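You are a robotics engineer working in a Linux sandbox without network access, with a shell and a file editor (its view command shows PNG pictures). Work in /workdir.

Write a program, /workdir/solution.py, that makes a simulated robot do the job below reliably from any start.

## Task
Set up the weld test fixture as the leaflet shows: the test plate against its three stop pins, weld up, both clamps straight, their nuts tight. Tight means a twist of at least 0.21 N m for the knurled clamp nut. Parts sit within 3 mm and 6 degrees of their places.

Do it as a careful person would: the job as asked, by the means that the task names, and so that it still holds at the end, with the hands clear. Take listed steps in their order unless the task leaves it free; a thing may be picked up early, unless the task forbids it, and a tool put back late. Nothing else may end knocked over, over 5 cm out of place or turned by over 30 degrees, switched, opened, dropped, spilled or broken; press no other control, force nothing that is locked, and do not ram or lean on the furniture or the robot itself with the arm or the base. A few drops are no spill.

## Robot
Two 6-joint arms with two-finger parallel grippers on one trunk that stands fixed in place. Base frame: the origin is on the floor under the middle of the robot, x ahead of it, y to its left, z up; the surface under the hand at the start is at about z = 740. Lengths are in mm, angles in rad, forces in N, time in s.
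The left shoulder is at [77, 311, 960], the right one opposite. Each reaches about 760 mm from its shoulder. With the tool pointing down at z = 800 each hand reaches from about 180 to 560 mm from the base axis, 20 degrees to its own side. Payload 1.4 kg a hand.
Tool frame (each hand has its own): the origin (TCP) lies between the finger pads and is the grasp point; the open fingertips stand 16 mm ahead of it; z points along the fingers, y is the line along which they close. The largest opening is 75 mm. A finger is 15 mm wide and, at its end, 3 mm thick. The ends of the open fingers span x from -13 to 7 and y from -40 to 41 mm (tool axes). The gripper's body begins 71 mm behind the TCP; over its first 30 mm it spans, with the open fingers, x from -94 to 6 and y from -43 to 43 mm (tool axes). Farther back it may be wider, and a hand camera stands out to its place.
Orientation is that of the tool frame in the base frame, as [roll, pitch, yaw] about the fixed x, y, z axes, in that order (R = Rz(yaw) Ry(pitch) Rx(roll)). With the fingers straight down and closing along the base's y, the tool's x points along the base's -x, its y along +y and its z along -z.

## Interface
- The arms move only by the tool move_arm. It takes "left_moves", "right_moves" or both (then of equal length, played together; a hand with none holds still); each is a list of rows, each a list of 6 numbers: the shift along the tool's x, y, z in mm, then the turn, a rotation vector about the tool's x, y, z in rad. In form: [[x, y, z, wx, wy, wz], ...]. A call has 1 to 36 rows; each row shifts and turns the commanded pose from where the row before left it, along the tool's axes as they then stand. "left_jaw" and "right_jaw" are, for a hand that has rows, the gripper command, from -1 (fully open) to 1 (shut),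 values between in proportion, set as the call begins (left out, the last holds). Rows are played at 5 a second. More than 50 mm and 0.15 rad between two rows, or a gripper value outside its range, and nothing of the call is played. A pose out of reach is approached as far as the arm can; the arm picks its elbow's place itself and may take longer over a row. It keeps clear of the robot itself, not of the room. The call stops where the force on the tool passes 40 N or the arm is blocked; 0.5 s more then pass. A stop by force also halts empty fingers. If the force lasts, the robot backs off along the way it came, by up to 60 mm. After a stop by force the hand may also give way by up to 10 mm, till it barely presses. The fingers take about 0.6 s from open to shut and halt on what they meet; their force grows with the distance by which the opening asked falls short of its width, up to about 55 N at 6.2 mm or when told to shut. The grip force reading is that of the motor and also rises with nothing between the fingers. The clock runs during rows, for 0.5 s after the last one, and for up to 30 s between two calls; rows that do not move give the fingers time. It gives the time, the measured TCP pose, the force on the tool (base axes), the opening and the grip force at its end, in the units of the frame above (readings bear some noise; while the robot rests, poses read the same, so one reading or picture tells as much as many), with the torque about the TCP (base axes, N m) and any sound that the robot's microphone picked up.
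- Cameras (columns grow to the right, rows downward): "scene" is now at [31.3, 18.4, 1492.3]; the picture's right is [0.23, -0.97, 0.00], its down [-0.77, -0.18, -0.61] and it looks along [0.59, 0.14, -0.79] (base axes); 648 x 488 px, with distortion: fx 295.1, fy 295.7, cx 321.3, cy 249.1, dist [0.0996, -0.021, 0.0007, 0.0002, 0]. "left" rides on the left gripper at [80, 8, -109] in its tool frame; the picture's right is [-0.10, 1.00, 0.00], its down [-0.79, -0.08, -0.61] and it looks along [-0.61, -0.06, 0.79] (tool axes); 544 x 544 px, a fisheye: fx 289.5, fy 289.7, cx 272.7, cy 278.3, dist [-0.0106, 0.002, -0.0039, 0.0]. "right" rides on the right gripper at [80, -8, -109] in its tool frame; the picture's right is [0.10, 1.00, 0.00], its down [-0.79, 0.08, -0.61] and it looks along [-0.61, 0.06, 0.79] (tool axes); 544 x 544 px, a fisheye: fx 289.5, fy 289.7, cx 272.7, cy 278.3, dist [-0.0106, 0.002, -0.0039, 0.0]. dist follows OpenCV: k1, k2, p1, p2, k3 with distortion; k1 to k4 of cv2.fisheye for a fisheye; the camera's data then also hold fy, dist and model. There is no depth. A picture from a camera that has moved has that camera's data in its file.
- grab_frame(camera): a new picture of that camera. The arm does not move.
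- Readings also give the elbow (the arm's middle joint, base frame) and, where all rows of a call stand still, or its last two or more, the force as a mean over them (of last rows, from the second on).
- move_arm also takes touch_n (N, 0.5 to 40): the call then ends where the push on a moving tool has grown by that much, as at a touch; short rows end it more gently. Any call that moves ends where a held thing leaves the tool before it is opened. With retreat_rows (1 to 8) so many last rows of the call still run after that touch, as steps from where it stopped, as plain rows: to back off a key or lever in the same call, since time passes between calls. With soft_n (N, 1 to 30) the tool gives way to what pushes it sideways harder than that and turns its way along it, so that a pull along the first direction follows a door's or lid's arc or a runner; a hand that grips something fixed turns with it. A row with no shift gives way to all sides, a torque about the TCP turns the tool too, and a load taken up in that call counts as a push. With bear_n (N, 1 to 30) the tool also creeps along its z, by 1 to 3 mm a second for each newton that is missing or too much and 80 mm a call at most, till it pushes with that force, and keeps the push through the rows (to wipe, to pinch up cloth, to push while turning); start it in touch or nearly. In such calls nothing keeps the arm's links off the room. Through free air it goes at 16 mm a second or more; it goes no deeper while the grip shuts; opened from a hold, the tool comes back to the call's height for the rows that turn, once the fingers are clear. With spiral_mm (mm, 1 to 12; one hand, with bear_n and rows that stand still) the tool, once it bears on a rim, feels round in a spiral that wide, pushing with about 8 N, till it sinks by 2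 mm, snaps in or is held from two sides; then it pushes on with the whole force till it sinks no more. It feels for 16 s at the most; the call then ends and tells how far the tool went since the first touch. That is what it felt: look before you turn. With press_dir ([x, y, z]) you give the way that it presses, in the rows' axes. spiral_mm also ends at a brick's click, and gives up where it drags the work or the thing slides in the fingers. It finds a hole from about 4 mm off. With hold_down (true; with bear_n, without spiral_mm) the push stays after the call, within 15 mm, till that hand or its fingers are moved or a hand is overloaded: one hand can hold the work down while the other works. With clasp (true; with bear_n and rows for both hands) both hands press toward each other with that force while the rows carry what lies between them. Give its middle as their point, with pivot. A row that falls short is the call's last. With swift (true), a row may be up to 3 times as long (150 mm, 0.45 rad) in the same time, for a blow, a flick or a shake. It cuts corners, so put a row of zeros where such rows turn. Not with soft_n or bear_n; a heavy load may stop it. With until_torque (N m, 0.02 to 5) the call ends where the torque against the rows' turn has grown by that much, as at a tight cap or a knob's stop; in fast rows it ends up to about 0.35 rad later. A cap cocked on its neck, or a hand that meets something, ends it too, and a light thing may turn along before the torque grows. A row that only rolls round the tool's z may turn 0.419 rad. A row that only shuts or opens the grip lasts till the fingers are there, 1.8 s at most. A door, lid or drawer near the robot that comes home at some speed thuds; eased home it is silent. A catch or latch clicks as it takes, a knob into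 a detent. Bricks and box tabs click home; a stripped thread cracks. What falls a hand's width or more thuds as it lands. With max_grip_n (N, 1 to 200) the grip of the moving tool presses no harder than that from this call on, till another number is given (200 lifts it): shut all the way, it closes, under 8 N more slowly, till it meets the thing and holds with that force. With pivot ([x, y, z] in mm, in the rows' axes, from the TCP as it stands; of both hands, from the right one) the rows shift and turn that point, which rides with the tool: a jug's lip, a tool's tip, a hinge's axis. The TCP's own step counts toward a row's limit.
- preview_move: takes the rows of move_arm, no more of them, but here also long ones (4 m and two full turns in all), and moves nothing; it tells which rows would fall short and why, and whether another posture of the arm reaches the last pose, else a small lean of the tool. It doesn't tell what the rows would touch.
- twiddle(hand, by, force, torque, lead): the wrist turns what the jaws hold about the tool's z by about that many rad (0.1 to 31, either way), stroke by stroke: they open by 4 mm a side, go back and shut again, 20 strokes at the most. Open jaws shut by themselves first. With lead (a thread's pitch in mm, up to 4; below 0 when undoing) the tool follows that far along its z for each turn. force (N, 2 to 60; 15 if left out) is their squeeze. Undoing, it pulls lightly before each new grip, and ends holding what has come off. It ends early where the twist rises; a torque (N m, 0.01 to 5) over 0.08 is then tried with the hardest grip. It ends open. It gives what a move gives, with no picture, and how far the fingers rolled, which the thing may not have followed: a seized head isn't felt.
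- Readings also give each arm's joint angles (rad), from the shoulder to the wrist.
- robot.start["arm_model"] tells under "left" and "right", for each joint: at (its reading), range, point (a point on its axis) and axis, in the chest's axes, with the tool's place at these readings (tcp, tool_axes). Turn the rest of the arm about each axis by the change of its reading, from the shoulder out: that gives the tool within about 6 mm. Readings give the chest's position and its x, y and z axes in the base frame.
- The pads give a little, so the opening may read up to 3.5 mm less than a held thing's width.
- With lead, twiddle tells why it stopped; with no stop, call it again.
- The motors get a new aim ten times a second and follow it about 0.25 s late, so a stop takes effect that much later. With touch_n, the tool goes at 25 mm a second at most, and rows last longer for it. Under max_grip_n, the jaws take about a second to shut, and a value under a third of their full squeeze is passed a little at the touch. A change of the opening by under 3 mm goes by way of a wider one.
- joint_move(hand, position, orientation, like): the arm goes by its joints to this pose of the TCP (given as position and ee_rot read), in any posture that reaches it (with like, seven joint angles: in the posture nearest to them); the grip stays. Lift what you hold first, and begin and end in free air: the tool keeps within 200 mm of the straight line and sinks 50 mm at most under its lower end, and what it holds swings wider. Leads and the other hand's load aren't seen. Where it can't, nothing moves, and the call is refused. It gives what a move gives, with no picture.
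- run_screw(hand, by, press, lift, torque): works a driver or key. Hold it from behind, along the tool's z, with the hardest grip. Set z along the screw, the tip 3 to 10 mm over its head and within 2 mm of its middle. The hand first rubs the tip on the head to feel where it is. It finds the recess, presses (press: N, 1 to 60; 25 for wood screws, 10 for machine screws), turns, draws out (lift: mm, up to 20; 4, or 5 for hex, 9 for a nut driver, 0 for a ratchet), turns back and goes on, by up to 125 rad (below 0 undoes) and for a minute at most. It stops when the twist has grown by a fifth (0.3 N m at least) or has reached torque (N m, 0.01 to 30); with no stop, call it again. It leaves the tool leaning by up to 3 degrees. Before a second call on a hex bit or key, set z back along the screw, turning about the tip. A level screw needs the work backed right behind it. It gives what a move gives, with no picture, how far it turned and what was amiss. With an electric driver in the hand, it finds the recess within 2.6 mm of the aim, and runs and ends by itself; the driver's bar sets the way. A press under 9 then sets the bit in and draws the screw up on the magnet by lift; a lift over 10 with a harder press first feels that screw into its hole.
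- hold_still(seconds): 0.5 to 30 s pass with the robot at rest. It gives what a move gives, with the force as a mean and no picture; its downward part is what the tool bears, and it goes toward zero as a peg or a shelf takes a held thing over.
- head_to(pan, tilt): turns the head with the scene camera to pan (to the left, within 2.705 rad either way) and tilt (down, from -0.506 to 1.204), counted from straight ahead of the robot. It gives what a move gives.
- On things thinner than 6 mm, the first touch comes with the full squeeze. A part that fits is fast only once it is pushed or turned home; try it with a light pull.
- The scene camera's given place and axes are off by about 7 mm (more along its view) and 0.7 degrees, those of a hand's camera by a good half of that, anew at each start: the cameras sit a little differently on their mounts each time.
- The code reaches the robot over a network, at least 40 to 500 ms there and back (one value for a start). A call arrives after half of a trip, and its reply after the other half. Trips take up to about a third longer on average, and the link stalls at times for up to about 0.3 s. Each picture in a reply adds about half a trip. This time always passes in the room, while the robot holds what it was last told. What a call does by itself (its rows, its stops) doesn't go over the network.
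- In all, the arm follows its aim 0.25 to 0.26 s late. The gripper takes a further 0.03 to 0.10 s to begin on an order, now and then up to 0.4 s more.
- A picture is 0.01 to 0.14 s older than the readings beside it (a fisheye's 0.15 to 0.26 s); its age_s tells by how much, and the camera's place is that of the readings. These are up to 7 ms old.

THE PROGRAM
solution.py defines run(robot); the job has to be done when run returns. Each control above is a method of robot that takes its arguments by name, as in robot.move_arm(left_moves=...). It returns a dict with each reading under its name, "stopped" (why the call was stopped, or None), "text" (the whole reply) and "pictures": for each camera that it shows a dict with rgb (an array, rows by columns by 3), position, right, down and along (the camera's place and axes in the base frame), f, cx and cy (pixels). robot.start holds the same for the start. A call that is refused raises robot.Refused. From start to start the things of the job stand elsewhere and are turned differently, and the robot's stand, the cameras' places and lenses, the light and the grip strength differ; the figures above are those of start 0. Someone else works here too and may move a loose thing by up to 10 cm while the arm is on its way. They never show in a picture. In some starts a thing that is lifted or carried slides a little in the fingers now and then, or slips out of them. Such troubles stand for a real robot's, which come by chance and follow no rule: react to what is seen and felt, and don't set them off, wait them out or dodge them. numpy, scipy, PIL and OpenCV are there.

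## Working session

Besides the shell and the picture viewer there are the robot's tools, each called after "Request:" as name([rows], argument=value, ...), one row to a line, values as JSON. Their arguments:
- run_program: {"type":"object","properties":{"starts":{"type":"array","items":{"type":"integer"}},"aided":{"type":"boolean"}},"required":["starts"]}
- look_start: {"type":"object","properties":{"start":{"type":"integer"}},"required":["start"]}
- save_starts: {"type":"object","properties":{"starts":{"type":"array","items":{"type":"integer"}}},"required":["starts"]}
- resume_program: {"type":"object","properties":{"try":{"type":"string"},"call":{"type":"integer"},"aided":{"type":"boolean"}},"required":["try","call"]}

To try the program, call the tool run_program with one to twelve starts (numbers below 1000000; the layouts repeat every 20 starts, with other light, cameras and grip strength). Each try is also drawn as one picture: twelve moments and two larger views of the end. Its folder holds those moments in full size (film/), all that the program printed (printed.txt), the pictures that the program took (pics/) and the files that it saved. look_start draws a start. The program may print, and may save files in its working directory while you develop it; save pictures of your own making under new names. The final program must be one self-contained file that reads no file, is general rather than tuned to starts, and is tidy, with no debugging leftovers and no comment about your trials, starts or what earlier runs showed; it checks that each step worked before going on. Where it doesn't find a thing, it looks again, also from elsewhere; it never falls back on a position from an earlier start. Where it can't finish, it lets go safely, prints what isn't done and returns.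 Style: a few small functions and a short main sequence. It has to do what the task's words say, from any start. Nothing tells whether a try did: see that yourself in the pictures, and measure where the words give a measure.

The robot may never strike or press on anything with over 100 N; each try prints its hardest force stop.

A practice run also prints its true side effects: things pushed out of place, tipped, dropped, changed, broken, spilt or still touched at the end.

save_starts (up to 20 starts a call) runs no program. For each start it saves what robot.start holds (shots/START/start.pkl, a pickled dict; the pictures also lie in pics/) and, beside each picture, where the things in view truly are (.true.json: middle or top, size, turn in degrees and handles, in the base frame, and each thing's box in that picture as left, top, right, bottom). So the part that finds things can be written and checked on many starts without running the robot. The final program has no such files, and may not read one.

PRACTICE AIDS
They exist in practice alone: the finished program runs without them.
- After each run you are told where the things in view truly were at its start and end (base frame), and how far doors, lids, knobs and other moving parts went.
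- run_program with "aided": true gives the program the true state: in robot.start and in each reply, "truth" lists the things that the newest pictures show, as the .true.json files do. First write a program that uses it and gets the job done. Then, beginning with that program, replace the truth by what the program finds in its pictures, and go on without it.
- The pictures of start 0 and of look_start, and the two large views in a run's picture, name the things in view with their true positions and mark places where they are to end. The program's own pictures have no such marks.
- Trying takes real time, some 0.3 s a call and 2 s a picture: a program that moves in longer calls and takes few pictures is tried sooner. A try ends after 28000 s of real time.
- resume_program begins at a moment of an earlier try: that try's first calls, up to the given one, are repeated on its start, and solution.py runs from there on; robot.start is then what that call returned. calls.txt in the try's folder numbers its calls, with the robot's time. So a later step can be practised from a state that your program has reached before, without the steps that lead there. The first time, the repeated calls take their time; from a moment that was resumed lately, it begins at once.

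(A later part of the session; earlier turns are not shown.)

Request:
run_program(starts=[100,101,102,103,104,105,106,107,108,109,110,111])

```text
start 100: the program ran to its end; ended at 2743 s after 1193 calls; force stops 0; side effects: none; picture: runs/024_start100/film.png
truly, at the start (base frame, mm): rest button middle [488.0, 308.0, 763.0], turned -116.0 degrees; rest button middle [469.0, 270.0, 763.0], turned -116.0 degrees; rest button middle [451.0, 232.0, 763.0], turned -116.0 degrees; stop pin middle [432.0, 194.0, 767.0], turned -116.0 degrees; stop pin middle [533.0, 286.0, 767.0], turned -116.0 degrees; stop pin middle [514.0, 248.0, 767.0], turned -116.0 degrees; heel post middle [496.0, 210.0, 769.0], turned -116.0 degrees; heel post middle [477.0, 173.0, 769.0], turned -116.0 degrees; welded test plate middle [721.0, 295.0, 747.0], turned -53.0 degrees; strap clamp middle [493.0, -179.0, 746.0], turned -79.0 degrees; thick washer middle [429.0, -148.0, 744.0], turned -66.0 degrees; strap clamp middle [623.0, -184.0, 746.0], turned -88.0 degrees; thick washer middle [527.0, -283.0, 744.0], turned -57.0 degrees; spark shield middle [699.0, -240.0, 785.0], turned -106.0 degrees; knurled clamp nut middle [443.0, -269.0, 750.0], turned -21.0 degrees; knurled clamp nut middle [597.0, -296.0, 750.0], turned 3.0 degrees
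truly, at the end (base frame, mm): rest button middle [607.0, 90.0, 763.0], turned -112.0 degrees; rest button middle [607.0, 10.0, 763.0], turned -132.0 degrees; stop pin middle [597.0, 112.0, 768.0], turned -132.0 degrees; stop pin middle [649.0, 76.0, 768.0], turned -103.0 degrees; stop pin middle [649.0, 24.0, 767.0], turned -126.0 degrees; heel post middle [617.0, 156.0, 769.0], turned -156.0 degrees; heel post middle [616.0, -56.0, 769.0], turned -114.0 degrees; welded test plate middle [617.0, 50.0, 783.0], turned -91.0 degrees; strap clamp middle [617.0, 129.0, 794.0], turned 90.0 degrees; thick washer middle [616.0, 128.0, 804.0], turned -31.0 degrees; strap clamp middle [617.0, -29.0, 794.0], turned -88.0 degrees; thick washer middle [616.0, -27.0, 804.0], turned -28.0 degrees; spark shield middle [686.0, 49.0, 799.0], turned -90.0 degrees; knurled clamp nut middle [616.0, 128.0, 818.0], turned -31.0 degrees; knurled clamp nut middle [616.0, -28.0, 818.0], turned -8.0 degrees; pin rack middle [483.0, 240.0, 751.0], turned -116.0 degrees
Trying again: the clamp is not where it was.
Trying again: the clamp is not where it was.
The fixture is set up.

start 101: the program ran to its end; ended at 2293 s after 1210 calls; force stops 0; side effects: none; picture: runs/024_start101/film.png
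truly, at the start (base frame, mm): rest button middle [396.0, 329.0, 763.0], turned -109.0 degrees; rest button middle [382.0, 289.0, 763.0], turned -109.0 degrees; rest button middle [369.0, 249.0, 763.0], turned -109.0 degrees; stop pin middle [355.0, 209.0, 767.0], turned -109.0 degrees; stop pin middle [443.0, 312.0, 767.0], turned -109.0 degrees; stop pin middle [429.0, 273.0, 767.0], turned -109.0 degrees; heel post middle [416.0, 233.0, 769.0], turned -109.0 degrees; heel post middle [402.0, 193.0, 769.0], turned -109.0 degrees; welded test plate middle [619.0, 363.0, 747.0], turned -80.0 degrees; strap clamp middle [388.0, -34.0, 746.0], turned -79.0 degrees; thick washer middle [436.0, -214.0, 744.0], turned -98.0 degrees; strap clamp middle [456.0, -11.0, 746.0], turned -104.0 degrees; thick washer middle [587.0, -95.0, 744.0], turned -119.0 degrees; spark shield middle [644.0, -200.0, 785.0], turned -87.0 degrees; knurled clamp nut middle [397.0, -267.0, 750.0], turned -21.0 degrees; knurled clamp nut middle [492.0, -289.0, 750.0], turned 28.0 degrees
truly, at the end (base frame, mm): rest button middle [557.0, 60.0, 763.0], turned -132.0 degrees; stop pin middle [547.0, 163.0, 767.0], turned -144.0 degrees; heel post middle [566.0, 206.0, 769.0], turned -174.0 degrees; heel post middle [566.0, -6.0, 769.0], turned -103.0 degrees; welded test plate middle [567.0, 100.0, 783.0], turned -91.0 degrees; strap clamp middle [567.0, 21.0, 794.0], turned -91.0 degrees; thick washer middle [566.0, 178.0, 804.0], turned -57.0 degrees; strap clamp middle [566.0, 179.0, 794.0], turned 90.0 degrees; thick washer middle [565.0, 22.0, 804.0], turned -100.0 degrees; spark shield middle [637.0, 99.0, 799.0], turned -90.0 degrees; knurled clamp nut middle [566.0, 178.0, 818.0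], turned -12.0 degrees; knurled clamp nut middle [566.0, 22.0, 818.0], turned 11.0 degrees; pin rack middle [399.0, 261.0, 751.0], turned -109.0 degrees
Trying again: the clamp does not go in.
The fixture is set up.

start 102: the program ran to its end; ended at 2073 s after 908 calls; force stops 0; side effects: none; picture: runs/024_start102/film.png
truly, at the start (base frame, mm): rest button middle [395.0, 353.0, 763.0], turned -86.0 degrees; rest button middle [398.0, 311.0, 763.0], turned -86.0 degrees; rest button middle [400.0, 269.0, 763.0], turned -86.0 degrees; stop pin middle [403.0, 227.0, 767.0], turned -86.0 degrees; stop pin middle [445.0, 356.0, 767.0], turned -86.0 degrees; stop pin middle [447.0, 314.0, 767.0], turned -86.0 degrees; heel post middle [450.0, 272.0, 769.0], turned -86.0 degrees; heel post middle [453.0, 231.0, 769.0], turned -86.0 degrees; welded test plate middle [604.0, 208.0, 747.0], turned -86.0 degrees; strap clamp middle [382.0, -170.0, 746.0], turned -58.0 degrees; thick washer middle [572.0, -204.0, 744.0], turned -69.0 degrees; strap clamp middle [486.0, -231.0, 746.0], turned -76.0 degrees; thick washer middle [491.0, -309.0, 744.0], turned -97.0 degrees; spark shield middle [659.0, -274.0, 785.0], turned -64.0 degrees; knurled clamp nut middle [425.0, -350.0, 750.0], turned -31.0 degrees; knurled clamp nut middle [562.0, -368.0, 750.0], turned -13.0 degrees
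truly, at the end (base frame, mm): stop pin middle [599.0, -26.0, 767.0], turned -114.0 degrees; stop pin middle [599.0, 26.0, 768.0], turned -145.0 degrees; stop pin middle [547.0, 63.0, 767.0], turned -66.0 degrees; heel post middle [566.0, -106.0, 769.0], turned -120.0 degrees; heel post middle [566.0, 106.0, 769.0], turned -133.0 degrees; welded test plate middle [567.0, 0.0, 783.0], turned -91.0 degrees; strap clamp middle [567.0, 80.0, 794.0], turned 89.0 degrees; thick washer middle [566.0, -77.0, 804.0], turned -58.0 degrees; strap clamp middle [567.0, -79.0, 794.0], turned -87.0 degrees; thick washer middle [566.0, 79.0, 804.0], turned -66.0 degrees; spark shield middle [637.0, -1.0, 799.0], turned 90.0 degrees; knurled clamp nut middle [566.0, -78.0, 818.0], turned -54.0 degrees; knurled clamp nut middle [566.0, 78.0, 818.0], turned -50.0 degrees; pin rack middle [424.0, 292.0, 751.0], turned -86.0 degrees
The fixture is set up.

start 103: the program ran to its end; ended at 2136 s after 946 calls; force stops 5, the hardest at 40 N; side effects: none; picture: runs/024_start103/film.png
truly, at the start (base frame, mm): rest button middle [470.0, 337.0, 763.0], turned -125.0 degrees; rest button middle [446.0, 303.0, 763.0], turned -125.0 degrees; rest button middle [422.0, 269.0, 763.0], turned -125.0 degrees; stop pin middle [397.0, 234.0, 767.0], turned -125.0 degrees; stop pin middle [511.0, 308.0, 767.0], turned -125.0 degrees; stop pin middle [487.0, 274.0, 767.0], turned -125.0 degrees; heel post middle [462.0, 240.0, 769.0], turned -125.0 degrees; heel post middle [438.0, 205.0, 769.0], turned -125.0 degrees; welded test plate middle [656.0, 351.0, 747.0], turned -50.0 degrees; strap clamp middle [455.0, -95.0, 746.0], turned -73.0 degrees; thick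 washer middle [488.0, -285.0, 744.0], turned -123.0 degrees; strap clamp middle [565.0, -150.0, 746.0], turned -91.0 degrees; thick washer middle [580.0, -243.0, 744.0], turned -111.0 degrees; spark shield middle [651.0, -244.0, 785.0], turned -98.0 degrees; knurled clamp nut middle [406.0, -187.0, 750.0], turned 28.0 degrees; knurled clamp nut middle [425.0, -327.0, 750.0], turned 23.0 degrees
truly, at the end (base frame, mm): rest button middle [557.0, 10.0, 763.0], turned 168.0 degrees; stop pin middle [547.0, 113.0, 767.0], turned -132.0 degrees; stop pin middle [599.0, 76.0, 767.0], turned -169.0 degrees; stop pin middle [598.0, 24.0, 767.0], turned -168.0 degrees; heel post middle [567.0, 156.0, 769.0], turned -162.0 degrees; heel post middle [566.0, -56.0, 769.0], turned -132.0 degrees; welded test plate middle [567.0, 50.0, 783.0], turned -91.0 degrees; strap clamp middle [567.0, -29.0, 794.0], turned -91.0 degrees; thick washer middle [566.0, -27.0, 804.0], turned -99.0 degrees; strap clamp middle [567.0, 129.0, 794.0], turned 89.0 degrees; thick washer middle [567.0, 128.0, 804.0], turned -86.0 degrees; spark shield middle [638.0, 49.0, 799.0], turned -90.0 degrees; knurled clamp nut middle [566.0, 128.0, 818.0], turned 5.0 degrees; knurled clamp nut middle [566.0, -28.0, 818.0], turned 86.0 degrees; pin rack middle [454.0, 271.0, 751.0], turned -125.0 degrees
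Trying again: the nut is not where it was.
Trying again: the shield does not stand plumb in its slot.
The fixture is set up.

start 104: the program ran to its end; ended at 1908 s after 951 calls; force stops 3, the hardest at 40 N; side effects: none; picture: runs/024_start104/film.png
truly, at the start (base frame, mm): rest button middle [485.0, 366.0, 763.0], turned -87.0 degrees; rest button middle [487.0, 324.0, 763.0], turned -87.0 degrees; rest button middle [489.0, 282.0, 763.0], turned -87.0 degrees; stop pin middle [492.0, 240.0, 767.0], turned -87.0 degrees; stop pin middle [534.0, 369.0, 767.0], turned -87.0 degrees; stop pin middle [537.0, 327.0, 767.0], turned -87.0 degrees; heel post middle [539.0, 285.0, 769.0], turned -87.0 degrees; heel post middle [542.0, 243.0, 769.0], turned -87.0 degrees; welded test plate middle [694.0, 289.0, 747.0], turned -69.0 degrees; strap clamp middle [511.0, -231.0, 746.0], turned -82.0 degrees; thick washer middle [397.0, -184.0, 744.0], turned -55.0 degrees; strap clamp middle [574.0, -210.0, 746.0], turned -115.0 degrees; thick washer middle [572.0, -339.0, 744.0], turned -56.0 degrees; spark shield middle [657.0, -307.0, 785.0], turned -103.0 degrees; knurled clamp nut middle [557.0, -427.0, 750.0], turned 8.0 degrees; knurled clamp nut middle [495.0, -396.0, 750.0], turned -21.0 degrees
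truly, at the end (base frame, mm): rest button middle [557.0, -40.0, 763.0], turned -132.0 degrees; rest button middle [557.0, 40.0, 763.0], turned -72.0 degrees; stop pin middle [599.0, -26.0, 767.0], turned -114.0 degrees; stop pin middle [599.0, 26.0, 768.0], turned -133.0 degrees; stop pin middle [547.0, 63.0, 767.0], turned -96.0 degrees; heel post middle [566.0, -106.0, 769.0], turned -59.0 degrees; heel post middle [566.0, 106.0, 769.0], turned -138.0 degrees; welded test plate middle [567.0, 0.0, 783.0], turned -91.0 degrees; strap clamp middle [566.0, -79.0, 794.0], turned -90.0 degrees; thick washer middle [566.0, 77.0, 804.0], turned -24.0 degrees; strap clamp middle [567.0, 80.0, 794.0], turned 89.0 degrees; thick washer middle [566.0, -78.0, 804.0], turned -26.0 degrees; spark shield middle [639.0, 0.0, 799.0], turned -90.0 degrees; knurled clamp nut middle [566.0, -78.0, 818.0], turned -8.0 degrees; knurled clamp nut middle [566.0, 78.0, 818.0], turned -28.0 degrees; pin rack middle [513.0, 305.0, 751.0], turned -87.0 degrees
Trying again: the plate is caught.
The fixture is set up.

start 105: the program ran to its end; ended at 2822 s after 1246 calls; force stops 0; side effects: none; picture: runs/024_start105/film.png
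truly, at the start (base frame, mm): rest button middle [389.0, 329.0, 763.0], turned -100.0 degrees; rest button middle [381.0, 288.0, 763.0], turned -100.0 degrees; rest button middle [374.0, 246.0, 763.0], turned -100.0 degrees; stop pin middle [367.0, 205.0, 767.0], turned -100.0 degrees; stop pin middle [438.0, 320.0, 767.0], turned -100.0 degrees; stop pin middle [431.0, 279.0, 767.0], turned -100.0 degrees; heel post middle [424.0, 238.0, 769.0], turned -100.0 degrees; heel post middle [416.0, 196.0, 769.0], turned -100.0 degrees; welded test plate middle [665.0, 368.0, 747.0], turned -78.0 degrees; strap clamp middle [418.0, -2.0, 746.0], turned -60.0 degrees; thick washer middle [440.0, -145.0, 744.0], turned -86.0 degrees; strap clamp middle [527.0, -111.0, 746.0], turned -67.0 degrees; thick washer middle [584.0, -126.0, 744.0], turned -122.0 degrees; spark shield middle [690.0, -197.0, 785.0], turned -87.0 degrees; knurled clamp nut middle [373.0, -146.0, 750.0], turned 27.0 degrees; knurled clamp nut middle [513.0, -299.0, 750.0], turned -22.0 degrees
truly, at the end (base frame, mm): rest button middle [557.0, 140.0, 763.0], turned -126.0 degrees; rest button middle [557.0, 60.0, 763.0], turned -116.0 degrees; stop pin middle [547.0, 162.0, 767.0], turned -151.0 degrees; stop pin middle [599.0, 126.0, 768.0], turned -144.0 degrees; stop pin middle [599.0, 74.0, 767.0], turned -103.0 degrees; heel post middle [566.0, 206.0, 769.0], turned -127.0 degrees; heel post middle [566.0, -6.0, 769.0], turned 139.0 degrees; welded test plate middle [567.0, 99.0, 783.0], turned -93.0 degrees; strap clamp middle [567.0, 21.0, 794.0], turned -87.0 degrees; thick washer middle [567.0, 178.0, 804.0], turned -57.0 degrees; strap clamp middle [567.0, 179.0, 794.0], turned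 90.0 degrees; thick washer middle [566.0, 23.0, 804.0], turned -110.0 degrees; spark shield middle [637.0, 99.0, 799.0], turned -90.0 degrees; knurled clamp nut middle [566.0, 178.0, 818.0], turned 10.0 degrees; knurled clamp nut middle [566.0, 22.0, 818.0], turned -20.0 degrees; pin rack middle [402.0, 263.0, 751.0], turned -100.0 degrees
Trying again: the post is not where it was.
Trying again: the plate is not where it was.
Trying again: the plate is not where it was.
The fixture is set up.

start 106: the program ran to its end; ended at 2321 s after 896 calls; force stops 0; side effects: none; picture: runs/024_start106/film.png
truly, at the start (base frame, mm): rest button middle [435.0, 316.0, 763.0], turned -56.0 degrees; rest button middle [459.0, 281.0, 763.0], turned -56.0 degrees; rest button middle [482.0, 246.0, 763.0], turned -56.0 degrees; stop pin middle [506.0, 211.0, 767.0], turned -56.0 degrees; stop pin middle [477.0, 344.0, 767.0], turned -56.0 degrees; stop pin middle [500.0, 309.0, 767.0], turned -56.0 degrees; heel post middle [524.0, 274.0, 769.0], turned -56.0 degrees; heel post middle [547.0, 239.0, 769.0], turned -56.0 degrees; welded test plate middle [652.0, 212.0, 747.0], turned -103.0 degrees; strap clamp middle [370.0, -103.0, 746.0], turned -75.0 degrees; thick washer middle [386.0, -213.0, 744.0], turned -63.0 degrees; strap clamp middle [455.0, -145.0, 746.0], turned -93.0 degrees; thick washer middle [471.0, -258.0, 744.0], turned -66.0 degrees; spark shield middle [651.0, -303.0, 785.0], turned -90.0 degrees; knurled clamp nut middle [628.0, -424.0, 750.0], turned 1.0 degrees; knurled clamp nut middle [524.0, -238.0, 750.0], turned 25.0 degrees
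truly, at the end (base frame, mm): rest button middle [557.0, -40.0, 763.0], turned -102.0 degrees; rest button middle [557.0, 40.0, 763.0], turned -34.0 degrees; stop pin middle [599.0, -26.0, 767.0], turned -76.0 degrees; stop pin middle [600.0, 26.0, 768.0], turned -109.0 degrees; stop pin middle [547.0, 63.0, 768.0], turned -66.0 degrees; heel post middle [566.0, -106.0, 769.0], turned -48.0 degrees; heel post middle [566.0, 106.0, 769.0], turned -102.0 degrees; welded test plate middle [567.0, 0.0, 783.0], turned 88.0 degrees; strap clamp middle [566.0, -80.0, 794.0], turned -87.0 degrees; thick washer middle [567.0, 79.0, 804.0], turned -33.0 degrees; strap clamp middle [566.0, 79.0, 794.0], turned 90.0 degrees; thick washer middle [565.0, -77.0, 804.0], turned -43.0 degrees; spark shield middle [637.0, -1.0, 799.0], turned -90.0 degrees; knurled clamp nut middle [566.0, -78.0, 818.0], turned -63.0 degrees; knurled clamp nut middle [566.0, 78.0, 818.0], turned -4.0 degrees; pin rack middle [491.0, 278.0, 751.0], turned -56.0 degrees
The fixture is set up.

start 107: the program ran to its end; ended at 2146 s after 1022 calls; force stops 0; side effects: none; picture: runs/024_start107/film.png
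truly, at the start (base frame, mm): rest button middle [441.0, 333.0, 763.0], turned -75.0 degrees; rest button middle [452.0, 292.0, 763.0], turned -75.0 degrees; rest button middle [463.0, 252.0, 763.0], turned -75.0 degrees; stop pin middle [473.0, 211.0, 767.0], turned -75.0 degrees; stop pin middle [490.0, 346.0, 767.0], turned -75.0 degrees; stop pin middle [500.0, 305.0, 767.0], turned -75.0 degrees; heel post middle [511.0, 264.0, 769.0], turned -75.0 degrees; heel post middle [522.0, 224.0, 769.0], turned -75.0 degrees; welded test plate middle [640.0, 220.0, 747.0], turned -113.0 degrees; strap clamp middle [449.0, -209.0, 746.0], turned -77.0 degrees; thick washer middle [465.0, -288.0, 744.0], turned -109.0 degrees; strap clamp middle [535.0, -195.0, 746.0], turned -86.0 degrees; thick washer middle [565.0, -339.0, 744.0], turned -127.0 degrees; spark shield middle [635.0, -279.0, 785.0], turned -101.0 degrees; knurled clamp nut middle [455.0, -354.0, 750.0], turned -36.0 degrees; knurled clamp nut middle [557.0, -405.0, 750.0], turned -27.0 degrees
truly, at the end (base frame, mm): rest button middle [557.0, -40.0, 763.0], turned -120.0 degrees; rest button middle [557.0, 40.0, 763.0], turned -56.0 degrees; stop pin middle [599.0, -26.0, 767.0], turned -102.0 degrees; stop pin middle [599.0, 26.0, 768.0], turned -125.0 degrees; stop pin middle [547.0, 63.0, 767.0], turned -84.0 degrees; heel post middle [566.0, -106.0, 769.0], turned -53.0 degrees; heel post middle [566.0, 106.0, 769.0], turned -120.0 degrees; welded test plate middle [567.0, -1.0, 783.0], turned 88.0 degrees; strap clamp middle [566.0, -79.0, 794.0], turned -89.0 degrees; thick washer middle [567.0, 79.0, 804.0], turned -73.0 degrees; strap clamp middle [566.0, 80.0, 794.0], turned 90.0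 degrees; thick washer middle [566.0, -77.0, 804.0], turned -100.0 degrees; spark shield middle [637.0, 1.0, 799.0], turned -90.0 degrees; knurled clamp nut middle [566.0, 78.0, 818.0], turned -23.0 degrees; knurled clamp nut middle [566.0, -78.0, 818.0], turned -44.0 degrees; pin rack middle [481.0, 278.0, 751.0], turned -75.0 degrees
Trying again: the clamp is not where it was.
The fixture is set up.

start 108: the program ran to its end; ended at 1929 s after 885 calls; force stops 0; side effects: none; picture: runs/024_start108/film.png
truly, at the start (base frame, mm): rest button middle [413.0, 320.0, 763.0], turned -101.0 degrees; rest button middle [405.0, 279.0, 763.0], turned -101.0 degrees; rest button middle [397.0, 238.0, 763.0], turned -101.0 degrees; stop pin middle [388.0, 197.0, 767.0], turned -101.0 degrees; stop pin middle [462.0, 310.0, 767.0], turned -101.0 degrees; stop pin middle [454.0, 269.0, 767.0], turned -101.0 degrees; heel post middle [446.0, 228.0, 769.0], turned -101.0 degrees; heel post middle [437.0, 187.0, 769.0], turned -101.0 degrees; welded test plate middle [592.0, 307.0, 747.0], turned -86.0 degrees; strap clamp middle [448.0, -117.0, 746.0], turned -101.0 degrees; thick washer middle [362.0, -183.0, 744.0], turned -51.0 degrees; strap clamp middle [552.0, -217.0, 746.0], turned -96.0 degrees; thick washer middle [583.0, -303.0, 744.0], turned -121.0 degrees; spark shield middle [656.0, -250.0, 785.0], turned -79.0 degrees; knurled clamp nut middle [440.0, -386.0, 750.0], turned 26.0 degrees; knurled clamp nut middle [554.0, -356.0, 750.0], turned -4.0 degrees
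truly, at the end (base frame, mm): rest button middle [557.0, 40.0, 763.0], turned -120.0 degrees; stop pin middle [547.0, 62.0, 767.0], turned -107.0 degrees; stop pin middle [599.0, -26.0, 767.0], turned -126.0 degrees; heel post middle [566.0, 106.0, 769.0], turned -144.0 degrees; heel post middle [566.0, -106.0, 769.0], turned -108.0 degrees; welded test plate middle [567.0, -1.0, 783.0], turned -92.0 degrees; strap clamp middle [567.0, 80.0, 794.0], turned 90.0 degrees; thick washer middle [566.0, 77.0, 804.0], turned -15.0 degrees; strap clamp middle [565.0, -80.0, 794.0], turned -92.0 degrees; thick washer middle [566.0, -77.0, 804.0], turned -94.0 degrees; spark shield middle [636.0, 0.0, 799.0], turned 90.0 degrees; knurled clamp nut middle [566.0, 78.0, 818.0], turned 22.0 degrees; knurled clamp nut middle [566.0, -78.0, 818.0], turned -30.0 degrees; pin rack middle [425.0, 254.0, 751.0], turned -101.0 degrees
The fixture is set up.

start 109: the program ran to its end; ended at 2214 s after 1055 calls; force stops 0; side effects: none; picture: runs/024_start109/film.png
truly, at the start (base frame, mm): rest button middle [488.0, 262.0, 763.0], turned -109.0 degrees; rest button middle [475.0, 222.0, 763.0], turned -109.0 degrees; rest button middle [461.0, 183.0, 763.0], turned -109.0 degrees; stop pin middle [447.0, 143.0, 767.0], turned -109.0 degrees; stop pin middle [536.0, 246.0, 767.0], turned -109.0 degrees; stop pin middle [522.0, 206.0, 767.0], turned -109.0 degrees; heel post middle [508.0, 166.0, 769.0], turned -109.0 degrees; heel post middle [494.0, 127.0, 769.0], turned -109.0 degrees; welded test plate middle [649.0, 284.0, 747.0], turned -74.0 degrees; strap clamp middle [441.0, -153.0, 746.0], turned -95.0 degrees; thick washer middle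 [621.0, -205.0, 744.0], turned -109.0 degrees; strap clamp middle [490.0, -216.0, 746.0], turned -83.0 degrees; thick washer middle [621.0, -282.0, 744.0], turned -113.0 degrees; spark shield middle [737.0, -300.0, 785.0], turned -84.0 degrees; knurled clamp nut middle [479.0, -321.0, 750.0], turned -18.0 degrees; knurled clamp nut middle [555.0, -353.0, 750.0], turned -1.0 degrees
truly, at the end (base frame, mm): rest button middle [607.0, 40.0, 763.0], turned -125.0 degrees; stop pin middle [597.0, 62.0, 767.0], turned -90.0 degrees; stop pin middle [648.0, -26.0, 767.0], turned -126.0 degrees; heel post middle [616.0, 106.0, 769.0], turned -144.0 degrees; heel post middle [616.0, -106.0, 769.0], turned -102.0 degrees; welded test plate middle [617.0, -1.0, 783.0], turned -92.0 degrees; strap clamp middle [617.0, 79.0, 794.0], turned 90.0 degrees; thick washer middle [617.0, 78.0, 804.0], turned -80.0 degrees; strap clamp middle [616.0, -79.0, 794.0], turned -91.0 degrees; thick washer middle [615.0, -78.0, 804.0], turned -82.0 degrees; spark shield middle [687.0, -1.0, 799.0], turned 90.0 degrees; knurled clamp nut middle [616.0, 78.0, 818.0], turned -34.0 degrees; knurled clamp nut middle [616.0, -78.0, 818.0], turned -26.0 degrees; pin rack middle [491.0, 195.0, 751.0], turned -109.0 degrees
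Trying again: the washer is not where it was.
The fixture is set up.

start 110: the program ran to its end; ended at 2388 s after 1087 calls; force stops 0; side effects: none; picture: runs/024_start110/film.png
truly, at the start (base frame, mm): rest button middle [503.0, 313.0, 763.0], turned -85.0 degrees; rest button middle [506.0, 272.0, 763.0], turned -85.0 degrees; rest button middle [510.0, 230.0, 763.0], turned -85.0 degrees; stop pin middle [513.0, 188.0, 767.0], turned -85.0 degrees; stop pin middle [553.0, 317.0, 767.0], turned -85.0 degrees; stop pin middle [556.0, 276.0, 767.0], turned -85.0 degrees; heel post middle [560.0, 234.0, 769.0], turned -85.0 degrees; heel post middle [563.0, 192.0, 769.0], turned -85.0 degrees; welded test plate middle [651.0, 249.0, 747.0], turned -77.0 degrees; strap clamp middle [429.0, -109.0, 746.0], turned -87.0 degrees; thick washer middle [365.0, -258.0, 744.0], turned -58.0 degrees; strap clamp middle [504.0, -208.0, 746.0], turned -59.0 degrees; thick washer middle [584.0, -311.0, 744.0], turned -70.0 degrees; spark shield middle [660.0, -280.0, 785.0], turned -75.0 degrees; knurled clamp nut middle [389.0, -330.0, 750.0], turned 17.0 degrees; knurled clamp nut middle [586.0, -424.0, 750.0], turned -25.0 degrees
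truly, at the end (base frame, mm): rest button middle [557.0, 40.0, 763.0], turned -67.0 degrees; stop pin middle [599.0, -26.0, 767.0], turned -103.0 degrees; stop pin middle [599.0, 26.0, 768.0], turned -73.0 degrees; stop pin middle [547.0, 63.0, 767.0], turned -90.0 degrees; heel post middle [566.0, -106.0, 769.0], turned -76.0 degrees; heel post middle [566.0, 106.0, 769.0], turned -126.0 degrees; welded test plate middle [567.0, 0.0, 783.0], turned -92.0 degrees; strap clamp middle [566.0, 79.0, 794.0], turned 93.0 degrees; thick washer middle [566.0, 77.0, 804.0], turned -21.0 degrees; strap clamp middle [566.0, -79.0, 794.0], turned -91.0 degrees; thick washer middle [566.0, -77.0, 804.0], turned -39.0 degrees; spark shield middle [636.0, -1.0, 799.0], turned 90.0 degrees; knurled clamp nut middle [566.0, 78.0, 818.0], turned -11.0 degrees; knurled clamp nut middle [566.0, -78.0, 818.0], turned -40.0 degrees; pin rack middle [533.0, 252.0, 751.0], turned -86.0 degrees
The fixture is set up.

start 111: the program ran to its end; ended at 2294 s after 909 calls; force stops 0; side effects: none; picture: runs/024_start111/film.png
truly, at the start (base frame, mm): rest button middle [391.0, 328.0, 763.0], turned -54.0 degrees; rest button middle [415.0, 294.0, 763.0], turned -54.0 degrees; rest button middle [440.0, 260.0, 763.0], turned -54.0 degrees; stop pin middle [464.0, 226.0, 767.0], turned -54.0 degrees; stop pin middle [431.0, 358.0, 767.0], turned -54.0 degrees; stop pin middle [456.0, 323.0, 767.0], turned -54.0 degrees; heel post middle [480.0, 289.0, 769.0], turned -54.0 degrees; heel post middle [505.0, 255.0, 769.0], turned -54.0 degrees; welded test plate middle [597.0, 265.0, 747.0], turned -104.0 degrees; strap clamp middle [381.0, -175.0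, 746.0], turned -60.0 degrees; thick washer middle [494.0, -332.0, 744.0], turned -60.0 degrees; strap clamp middle [461.0, -163.0, 746.0], turned -73.0 degrees; thick washer middle [577.0, -310.0, 744.0], turned -90.0 degrees; spark shield middle [656.0, -260.0, 785.0], turned -68.0 degrees; knurled clamp nut middle [439.0, -309.0, 750.0], turned 17.0 degrees; knurled clamp nut middle [545.0, -371.0, 750.0], turned 16.0 degrees
truly, at the end (base frame, mm): rest button middle [557.0, -40.0, 763.0], turned -102.0 degrees; rest button middle [557.0, 40.0, 763.0], turned -53.0 degrees; stop pin middle [599.0, -26.0, 767.0], turned -77.0 degrees; stop pin middle [599.0, 26.0, 768.0], turned -51.0 degrees; stop pin middle [547.0, 63.0, 768.0], turned -67.0 degrees; heel post middle [566.0, -106.0, 769.0], turned -48.0 degrees; heel post middle [566.0, 106.0, 769.0], turned -102.0 degrees; welded test plate middle [567.0, 0.0, 783.0], turned 88.0 degrees; strap clamp middle [567.0, 80.0, 794.0], turned 90.0 degrees; thick washer middle [566.0, 78.0, 804.0], turned -25.0 degrees; strap clamp middle [567.0, -79.0, 794.0], turned -88.0 degrees; thick washer middle [566.0, -77.0, 804.0], turned -63.0 degrees; spark shield middle [637.0, -1.0, 799.0], turned 90.0 degrees; knurled clamp nut middle [566.0, -78.0, 818.0], turned 1.0 degrees; knurled clamp nut middle [566.0, 78.0, 818.0], turned 15.0 degrees; pin rack middle [448.0, 292.0, 751.0], turned -54.0 degrees
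The fixture is set up.
```

```bash
cd /workdir && grep -E "TROUBLE|STOPPED|FOUND|STAND|DOUBT" runs/024_start*/log.txt | cut -c1-230; cat runs/024_start104/printed.txt | tail; ls runs/024_start104
```

```text
runs/024_start100/log.txt:532 STOPPED stopped in row 7 (right hand): the held thing left the tool; the commanded pose is now the measured one
runs/024_start100/log.txt:532 TROUBLE the clamp is not where it was ['do_step', 'set_clamp', 'bring', 'travel', 'follow', 'move', 'play']
runs/024_start100/log.txt:549   FOUND [ 492.2 -170.2  741.1] [  0.1   0.8 100. ]
runs/024_start100/log.txt:629 STOPPED stopped in row 8 (right hand): the held thing left the tool; the commanded pose is now the measured one
runs/024_start100/log.txt:629 TROUBLE the clamp is not where it was ['do_step', 'set_clamp', 'bring', 'dislodge', 'put_aside', 'travel', 'follow', 'move', 'play']
runs/024_start100/log.txt:650   FOUND [ 578.8 -170.9  750.3] [75.1 66.   0.4]
runs/024_start100/log.txt:1191   STAND [ -4.7  -2.1   0.   -0.   -0.  -14.7]
runs/024_start101/log.txt:643 TROUBLE the clamp does not go in ['do_step', 'set_clamp', 'mate']
runs/024_start101/log.txt:667   FOUND [361.8  78.8 740.6] [  1.    0.2 100. ]
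runs/024_start101/log.txt:1191   STAND [-12.7  -2.9   0.    0.    0.  -20.6]
runs/024_start101/log.txt:1208   STAND [  0.2  -7.2   0.    0.    0.  -12.3]
runs/024_start102/log.txt:905   STAND [-0.   0.9  0.   0.   0.  10.9]
runs/024_start103/log.txt:685 STOPPED stopped in row 8 (right hand): the held thing left the tool; the commanded pose is now the measured one
runs/024_start103/log.txt:685 TROUBLE the nut is not where it was ['do_step', 'set_round', 'mate', 'hover', 'travel', 'follow', 'move', 'play']
runs/024_start103/log.txt:698   FOUND [ 416.7 -365.7  760.3] [  3.8  -3.7 -99.9]
runs/024_start103/log.txt:897   DOUBT
runs/024_start103/log.txt:898 STOPPED stopped in row 31 (right hand): the force on the tool passed its limit at 40 N (the readings are from after the stop); the commanded pose is now the measured one
runs/024_start103/log.txt:902 STOPPED stopped in row 3 (right hand): the force on the tool passed its limit at 40 N (the readings are from after the stop); the commanded pose is now the measured one
runs/024_start103/log.txt:906 STOPPED stopped in row 5 (right hand): the force on the tool passed its limit at 40 N (the readings are from after the stop); the commanded pose is now the measured one
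runs/024_start103/log.txt:910 STOPPED stopped in row 3 (right hand): the force on the tool passed its limit at 40 N (the readings are from after the stop); the commanded pose is now the measured one
runs/024_start103/log.txt:914 TROUBLE the shield does not stand plumb in its slot ['do_step', 'seat_shield']
runs/024_start103/log.txt:916 STOPPED stopped in row 5 (right hand): the force on the tool passed its limit at 40 N (the readings are from after the stop); the commanded pose is now the measured one
runs/024_start103/log.txt:937   FOUND [637.5  53.9 760.5] [  0.6  -1.4 100. ]
runs/024_start103/log.txt:943   STAND [ -1.5  -2.8   0.   -0.    0.  -11.3]
runs/024_start104/log.txt:328 STOPPED stopped in row 6 (left hand): the force on the tool passed its limit at 40 N (the readings are from after the stop); the commanded pose is now the measured one
runs/024_start104/log.txt:330 STOPPED stopped in row 5 (left hand): the force on the tool passed its limit at 40 N (the readings are from after the stop); the commanded pose is now the measured one
runs/024_start104/log.txt:330 TROUBLE the plate is caught ['do_step', 'set_plate', 'bring', 'dislodge', 'lift']
runs/024_start104/log.txt:332 STOPPED stopped in row 3 (left hand): the force on the tool passed its limit at 40 N (the readings are from after the stop); the commanded pose is now the measured one
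runs/024_start104/log.txt:346   FOUND [678.  293.  739.6] [  1.4   0.7 100. ]
runs/024_start104/log.txt:948   STAND [ -3.1  -5.4   0.    0.    0.  -16.1]
runs/024_start105/log.txt:256 STOPPED stopped in row 8 (right hand): the held thing left the tool; the commanded pose is now the measured one
runs/024_start105/log.txt:256 TROUBLE the post is not where it was ['do_step', 'set_round', 'mate', 'hover', 'travel', 'follow', 'move', 'play']
runs/024_start105/log.txt:274   FOUND [406.9 204.  771.9] [-89.4  44.8  -0.1]
runs/024_start105/log.txt:357 TROUBLE the plate is not where it was ['do_step', 'set_plate', 'bring', 'dislodge', 'grip']
runs/024_start105/log.txt:372   FOUND [690.6 375.5 739.5] [  0.8   0.3 100. ]
runs/024_start105/log.txt:384 STOPPED stopped in row 36 (left hand): the held thing left the tool; the commanded pose is now the measured one
runs/024_start105/log.txt:384 TROUBLE the plate is not where it was ['do_step', 'set_plate', 'bring', 'dislodge', 'put_aside', 'travel', 'follow', 'move', 'play']
runs/024_start105/log.txt:404   FOUND [463.7  63.8 754.1] [-24.4  -0.3  97. ]
runs/024_start105/log.txt:1229   STAND [-14.   -8.2   0.   -0.    0.  154.1]
runs/024_start105/log.txt:1243   STAND [  3.5 -17.4  -0.    0.    0.  168.6]
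runs/024_start106/log.txt:877   STAND [-15.7  -5.1   0.   -0.    0.  151.4]
runs/024_start106/log.txt:895   STAND [  4.5 -13.2   0.   -0.    0.  167.6]
runs/024_start107/log.txt:550 TROUBLE the clamp is not where it was ['do_step', 'set_clamp', 'bring', 'grip']
runs/024_start107/log.txt:569   FOUND [365.8 -34.2 741.1] [  0.8   0.  100. ]
runs/024_start107/log.txt:1019   STAND [-3.6 -2.  -0.   0.   0.  -8.7]
runs/024_start108/log.txt:868   STAND [-10.8   6.8   0.   -0.    0.   29.3]
runs/024_start108/log.txt:884   STAND [ 8.4 19.3  0.  -0.   0.  13.6]
runs/024_start109/log.txt:618 TROUBLE the washer is not where it was ['do_step', 'set_round', 'bring', 'grip']
runs/024_start109/log.txt:634   FOUND [ 682.2 -231.1  740. ] [-4.8 -0.2 99.9]
runs/024_start109/log.txt:1035   STAND [-17.1  -1.3  -0.   -0.   -0.   39.4]
runs/024_start109/log.txt:1052   STAND [ 9.5 18.6  0.  -0.  -0.  14.3]
runs/024_start110/log.txt:1085   STAND [-11.6   5.2   0.    0.    0.   16.4]
runs/024_start111/log.txt:906   STAND [-10.2   3.4  -0.    0.    0.   12.9]
Trying again: the plate is caught.
The fixture is set up.
calls.txt
cp0054.pkl
cp0084.pkl
cp0113.pkl
cp0142.pkl
cp0172.pkl
cp0202.pkl
cp0232.pkl
cp0265.pkl
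cp0315.pkl
cp0425.pkl
cp0478.pkl
cp0525.pkl
cp0556.pkl
cp0588.pkl
cp0689.pkl
cp0823.pkl
cp0943.pkl
film
film.png
log.txt
pics
printed.txt
replies.pkl
solution.py
```

```bash
cd /workdir && ./lg 024_start103 876 946 "travelx" | cut -c1-200 | head -130
```

```text
876   look left 0.76/87 [ 0. -0. -0. -0.  0. -0.]
877   look right 0.73/59 [-0.4  0.1  0.1  0.   0.   0. ]
877   refit shield 0.72/48 [ 1.4 -0.1 -2.3  0.2  0.7  0.3] [637.6  56.1 759.7]
877   refit shield 0.70/46 [ 2.1 -0.2 -2.2  0.1  2.2  0.4] [638.3  56.  759.8]
877   refit shield 0.77/58 [ 1.8 -0.2 -3.2 -0.5  0.3 -1.3] [638.   56.  758.8]
877   refit shield 0.69/45 [ 2.3 -0.1 -2.   0.3  4.1  0.6] [638.4  56.1 760. ]
877   refit shield 0.83/70 [ 1.7 -0.2 -2.5 -0.4 -2.2 -1.3] [637.9  56.1 759.5]
877   refit shield 0.40/36 [ 1.   0.3 -1.   0.1  3.9  0.3] [637.2  56.5 774. ]
877   refit shield 0.45/51 [ 0.2  0.6 -0.3 -0.1  0.6  0.2] [636.3  56.8 774.7]
877   refit shield 0.60/49 [ 0.3 -1.2 -6.3 -2.8  4.2  0.3] [636.4  58.  762. ]
877   refit shield 0.63/53 [ 0.1 -0.8 -6.7 -2.5 -0.2  0.2] [636.2  58.4 761.6]
877   refit shield 0.68/48 [ 2.1  2.6 -8.5  4.8  2.5  0.4] [638.3  55.9 759.8]
877   refit shield 0.80/61 [ 2.   2.3 -9.   3.8  0.1 -1.4] [638.1  55.6 759.3]
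877   refit shield 0.44/43 [ 1.1 -1.3  1.   0.1  2.   0.4] [625.3  54.9 763. ]
877   refit shield 0.72/61 [ 3.4 -0.1 -1.7  0.6  1.5  1.3] [627.5  56.1 760.3]
877   refit shield 0.64/42 [-6.8 -0.4 -2.2 -0.   0.3 -0.2] [641.4  55.9 759.8]
877   refit shield 0.44/34 [-2.3 -0.  -0.9  0.4  2.   0.7] [645.8  56.3 761.1]
877   ends [-75.2  -0.   -2.   74.8  -3.5  -3.1] [ 1.7 -0.2 -2.5 -0.4  2.7 -1.3]
877   leans ['51/-3.3', '53/-3.2', '54/-3.3']
881   look left 0.75/85 [ 0. -0. -0. -0. -0. -0.]
882   look right 0.76/64 [-0.6  0.1  0.   0.   0.   0. ]
882   refit shield 0.80/56 [ 1.  -0.2 -2.1  0.1  2.6  0.3] [637.2  56.1 759.9]
882   refit shield 0.67/44 [ 1.5 -0.  -2.2  0.3  4.3  0.3] [637.6  56.2 759.8]
882   refit shield 0.80/63 [-0.4  0.  -1.7  0.2  1.8  0.2] [635.7  56.3 760.3]
882   refit shield 0.58/57 [-0.4 -0.6  0.1  0.3  3.   0.7] [635.8  55.6 762.1]
882   refit shield 0.81/60 [ 1.5 -0.1 -2.5 -0.5 -0.4 -1.3] [637.6  56.1 759.5]
882   refit shield 0.31/26 [ 1.7 -0.  -1.8  0.4  4.3  0.4] [637.9  56.2 773.2]
882   refit shield 0.37/31 [ 2.4  0.2 -0.9  0.1  2.1 -1.2] [638.6  56.5 774.1]
882   refit shield 0.61/46 [ 1.4 -3.  -7.7 -4.3  2.3  1. ] [637.6  56.2 760.6]
882   refit shield 0.81/71 [ 0.1 -2.6 -7.8 -4.5  1.3  0.4] [636.3  56.6 760.5]
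882   refit shield 0.67/43 [ 2.   2.8 -8.3  5.   3.4  0.2] [638.2  56.  760. ]
882   refit shield 0.84/62 [ 1.4  2.8 -8.7  4.4  1.9 -1.3] [637.6  56.  759.6]
882   refit shield 0.38/38 [ 1.6 -1.5  1.9 -0.3  1.6 -0.5] [625.7  54.6 763.9]
882   refit shield 0.66/58 [ 3.2 -0.2 -1.1  0.8  2.4  2.3] [627.4  55.9 760.9]
882   refit shield 0.57/37 [-3.8 -0.1 -2.1  0.2 -0.6  0. ] [644.3  56.2 759.9]
882   refit shield 0.18/12 [-2.  -0.1 -2.8  0.7 -0.6 -0.6] [646.1  56.2 759.2]
882   ends [-75.2   0.   -1.8  74.8  -3.   -3. ] [ 1.5 -0.2 -2.4 -0.5  4.2 -1.2]
882   leans ['50/-1.6', '50/-1.6', '51/-1.6']
886   look left 0.73/82 [ 0. -0. -0. -0. -0. -0.]
887   look right 0.65/61 [-1.   0.2 -0.   0.   0.   0. ]
887   refit shield 0.84/71 [-0.3 -0.1 -1.9  0.1  4.9  0.1] [635.9  56.1 760.1]
887   refit shield 0.64/44 [ 1.6 -0.3 -1.9  0.1  4.1  0.2] [637.8  56.  760.1]
887   refit shield 0.82/61 [ 1.3 -0.1 -2.4 -0.4  3.  -1. ] [637.5  56.1 759.6]
887   refit shield 0.58/46 [-1.2 -0.6  0.7  0.6  3.   1. ] [635.   55.7 762.7]
887   refit shield 0.84/74 [ 1.3  0.  -2.5 -0.6  0.8 -1.7] [637.4  56.3 759.5]
887   refit shield 0.26/22 [ 2.5 -0.1 -1.9  0.4  3.6  0.1] [638.7  56.1 773.1]
887   refit shield 0.46/47 [ 2.6  0.8 -2.3  0.4  3.2 -1.8] [638.8  57.  772.7]
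887   refit shield 0.58/45 [ 0.8 -3.  -7.3 -4.   2.6  1.6] [636.9  56.3 761. ]
887   refit shield 0.84/66 [ 0.3 -2.9 -8.1 -4.7  2.2  0.5] [636.5  56.3 760.2]
887   refit shield 0.38/27 [ 2.3  1.6 -5.5  1.9  3.6  0.2] [638.4  54.8 762.8]
887   refit shield 0.89/69 [ 0.   2.9 -8.1  4.9  2.5  0. ] [636.2  56.1 760.2]
887   refit shield 0.40/40 [ 0.8 -1.5  2.4  0.2  1.4  0.5] [625.   54.7 764.4]
887   refit shield 0.68/65 [ 5.3 -0.2 -1.2  0.9  0.9  2.5] [629.5  56.  760.8]
887   refit shield 0.65/49 [-6.6 -0.8 -2.4 -0.8  3.9 -1.1] [641.6  55.6 759.6]
887   refit shield 0.17/11 [-4.2  0.1 -1.9  1.3 -1.3  1.1] [644.   56.4 760.1]
887   ends [-75.1  -0.4  -1.9  74.9   0.2  -1.8] [ 0.1 -0.1 -1.8  0.   4.8  0.2]
887   leans ['52/-0.7', '52/-0.9', '53/-0.7']
891   look left 0.74/83 [ 0. -0.  0. -0. -0. -0.]
892   look right 0.68/63 [-1.6  0.2 -0.1  0.   0.   0. ]
892   refit shield 0.86/67 [-0.1 -0.  -1.9  0.1  5.   0.3] [636.1  56.2 760.1]
892   refit shield 0.61/40 [ 1.7 -0.1 -1.9  0.2  3.9  0.4] [637.9  56.1 760.1]
892   refit shield 0.81/60 [ 1.7 -0.1 -2.2 -0.3  2.3 -0.7] [637.8  56.1 759.8]
892   refit shield 0.63/47 [ 1.5 -0.2 -1.4  0.3  5.4  1.1] [637.6  56.  760.6]
892   refit shield 0.81/60 [ 1.2 -0.  -2.6 -0.4  0.9 -1.3] [637.4  56.2 759.4]
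892   refit shield 0.29/24 [ 2.6  0.  -1.7  0.4  4.   0. ] [638.7  56.3 773.3]
892   refit shield 0.44/39 [ 1.1  0.1 -1.2 -0.1  3.5 -0.1] [637.2  56.3 773.8]
892   refit shield 0.50/38 [-0.5 -2.5 -6.2 -3.3  1.   2.5] [635.6  56.7 762.1]
892   refit shield 0.84/65 [-0.1 -2.8 -8.1 -4.7  2.7  0.5] [636.   56.4 760.2]
892   refit shield 0.80/59 [ 1.5  2.8 -8.6  4.4  7.2 -1.1] [637.7  56.1 759.7]
892   refit shield 0.88/65 [ 1.1  2.8 -8.7  4.3  3.3 -1.5] [637.3  56.1 759.6]
892   refit shield 0.41/40 [ 1.1 -1.4  2.2  0.1  1.6  0.2] [625.3  54.8 764.2]
892   refit shield 0.68/65 [ 3.6 -0.2 -1.1  0.5  3.6  1.6] [627.7  55.9 760.9]
892   refit shield 0.56/36 [-3.7  0.  -2.   0.3 -0.3  0.4] [644.5  56.4 760. ]
892   refit shield 0.24/15 [-4.5  0.  -1.6  1.1 -1.1  1.5] [643.7  56.3 760.4]
892   ends [-75.1   0.5  -1.6  74.8  -2.8  -3.2] [ 1.2 -0.2 -2.4 -0.6  5.6 -1.3]
892   leans ['49/-0.8', '52/-0.7', '54/-0.7']
896   look left 0.73/83 [ 0. -0. -0. -0. -0. -0.]
897   DOUBT
897   look right 0.68/57 [-5.9 -1.1  0.3  0.1 -0.1 -0.1]
897   refit shield 0.80/62 [ 1.3 -0.1 -1.8  0.1  3.3  0.3] [637.5  56.2 760.2]
897   refit shield 0.78/58 [ 2.2  0.1 -2.6 -0.5  6.7 -1.8] [638.4  56.4 759.4]
897   refit shield 0.79/59 [ 2.   0.1 -2.4 -0.3  2.  -1.2] [638.2  56.3 759.6]
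897   refit shield 0.56/41 [ 1.7 -0.3 -1.5  0.1  5.3  0.6] [637.8  55.9 760.5]
897   refit shield 0.81/61 [ 1.5  0.2 -2.6 -0.4  0.4 -1.6] [637.7  56.4 759.4]
897   refit shield 0.29/20 [ 2.5  0.  -1.4  0.5  2.4  0.1] [638.7  56.2 773.6]
897   refit shield 0.41/41 [ 0.4  1.  -0.8 -0.3  2.5  0. ] [636.5  57.2 774.2]
897   refit shield 0.62/49 [ 0.5 -2.8 -7.1 -3.9  2.   1.7] [636.6  56.4 761.2]
897   refit shield 0.79/67 [-0.6 -2.  -7.8 -4.5  2.6  0.4] [635.5  57.2 760.5]
897   refit shield 0.29/20 [ 1.5  1.8 -3.7  1.2  1.9  1.1] [637.7  55.1 764.6]
897   refit shield 0.80/59 [ 1.4  3.  -8.7  4.3  2.8 -1.7] [637.6  56.2 759.6]
897   refit shield 0.40/39 [ 1.2 -1.4  2.1 -0.2  1.7 -0.3] [625.4  54.7 764.1]
897   refit shield 0.70/68 [ 2.8 -0.2 -1.   0.4  4.1  1.5] [626.9  55.9 761. ]
897   refit shield 0.56/37 [-4.8  0.2 -2.2  0.4  0.6  0.5] [643.4  56.5 759.8]
897   refit shield 0.15/10 [-3.9  0.  -2.6  0.9 -0.1  1. ] [644.2  56.3 759.4]
897   ends [-74.8   0.6  -2.   75.1  -3.6  -3.1] [ 1.5  0.2 -2.6 -0.4  5.3 -1.6]
897   leans ['51/-0.8', '52/-0.9', '53/-1.0']
898 STOPPED stopped in row 31 (right hand): the force on the tool passed its limit at 40 N (the readings are from after the stop); the commanded pose is now the measured 
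900   look left 0.71/80 [ 0. -0. -0. -0.  0. -0.]
901   look right 0.50/41 [ 0.2 -0.7 -0.8  0.1 -0.   0. ]
901   refit shield 0.68/43 [ 2.8  0.  -2.5  0.   1.2  0. ] [638.9  56.3 759.5]
901   refit shield 0.59/38 [ 2.6  0.1 -2.   0.2  2.5  0.6] [638.8  56.3 760. ]
901   refit shield 0.67/52 [ 1.2  0.1 -2.   0.   1.1 -0.1] [637.4  56.4 760. ]
901   refit shield 0.64/50 [ 1.4  0.1 -1.   0.5  3.8  1.2] [637.5  56.3 761. ]
901   refit shield 0.66/51 [ 0.9  0.1 -2.1  0.  -0.9 -0. ] [637.1  56.3 759.9]
901   refit shield 0.28/21 [ 1.7 -0.1 -0.9  0.2  1.8  0.8] [637.9  56.2 774.1]
901   refit shield 0.28/23 [ 2.2  0.1 -0.8 -0.   0.7 -0.1] [638.4  56.3 774.2]
901   refit shield 0.62/48 [ 0.7 -2.5 -6.8 -3.8  0.6  1.8] [636.9  56.7 761.5]
901   refit shield 0.61/47 [ 1.  -2.8 -7.4 -4.3 -1.   1.4] [637.2  56.4 760.9]
901   refit shield 0.59/37 [ 2.8  3.  -8.5  4.8  2.9 -0.2] [639.   56.2 759.8]
901   refit shield 0.67/51 [ 1.1  3.  -8.3  4.8  1.3 -0.2] [637.3  56.2 760. ]
901   refit shield 0.45/41 [ 2.4 -0.9  1.3 -0.   1.8 -0.1] [626.6  55.2 763.3]
901   refit shield 0.51/45 [ 0.5 -0.5 -0.1 -0.1  1.6 -0.2] [624.7  55.7 761.9]
901   refit shield 0.55/34 [-4.  -0.3 -2.3 -0.5 -0.4 -1.7] [644.2  56.1 759.7]
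901   refit shield 0.38/32 [-1.5 -0.4 -0.3 -0.3  1.5 -1.2] [646.7  55.9 761.7]
901   ends [-75.   -2.8  -2.6  75.   -2.7  -2.4] [ 2.8  0.  -2.5  0.   1.2  0. ]
901   leans ['53/-1.9', '53/-1.9', '53/-1.8']
902 STOPPED stopped in row 3 (right hand): the force on the tool passed its limit at 40 N (the readings are from after the stop); the commanded pose is now the measured o
904   look left 0.71/81 [ 0. -0. -0. -0.  0. -0.]
905   look right 0.50/43 [-0.2 -1.  -0.2 -0.   0.  -0. ]
905   refit shield 0.70/39 [ 2.1 -0.1 -3.2 -0.  -0.1 -0.1] [638.3  56.1 758.8]
905   refit shield 0.72/41 [ 2.1 -0.1 -3.3 -0.   2.3 -0.1] [638.3  56.1 758.7]
905   refit shield 0.68/38 [ 1.9 -0.1 -3.3 -0.  -2.  -0.1] [638.1  56.2 758.7]
905   refit shield 0.67/40 [ 3.5 -0.2 -2.7 -0.   2.8 -0.1] [639.6  56.1 759.3]
905   refit shield 0.80/57 [-1.7  0.3 -3.6  0.2  1.   0.2] [634.5  56.5 758.4]
905   refit shield 0.36/30 [ 2.  -0.1 -1.3 -0.3  2.5 -0.1] [638.1  56.1 773.7]
905   refit shield 0.31/26 [ 1.7 -0.1 -1.3 -0.3 -1.5 -0.2] [637.9  56.1 773.7]
905   refit shield 0.43/28 [ 2.2 -0.6 -6.6 -1.8  2.1 -0.1] [638.3  58.7 761.7]
905   refit shield 0.35/26 [ 0.9  0.2 -5.3 -0.2 -0.4 -0.2] [637.   59.4 763. ]
905   refit shield 0.38/25 [ 2.1  1.4 -2.4  2.3  2.4 -0.1] [638.3  54.6 765.9]
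905   refit shield 0.60/41 [ 1.9  1.9 -8.4  3.7 -1.9 -0. ] [638.1  55.1 759.9]
```

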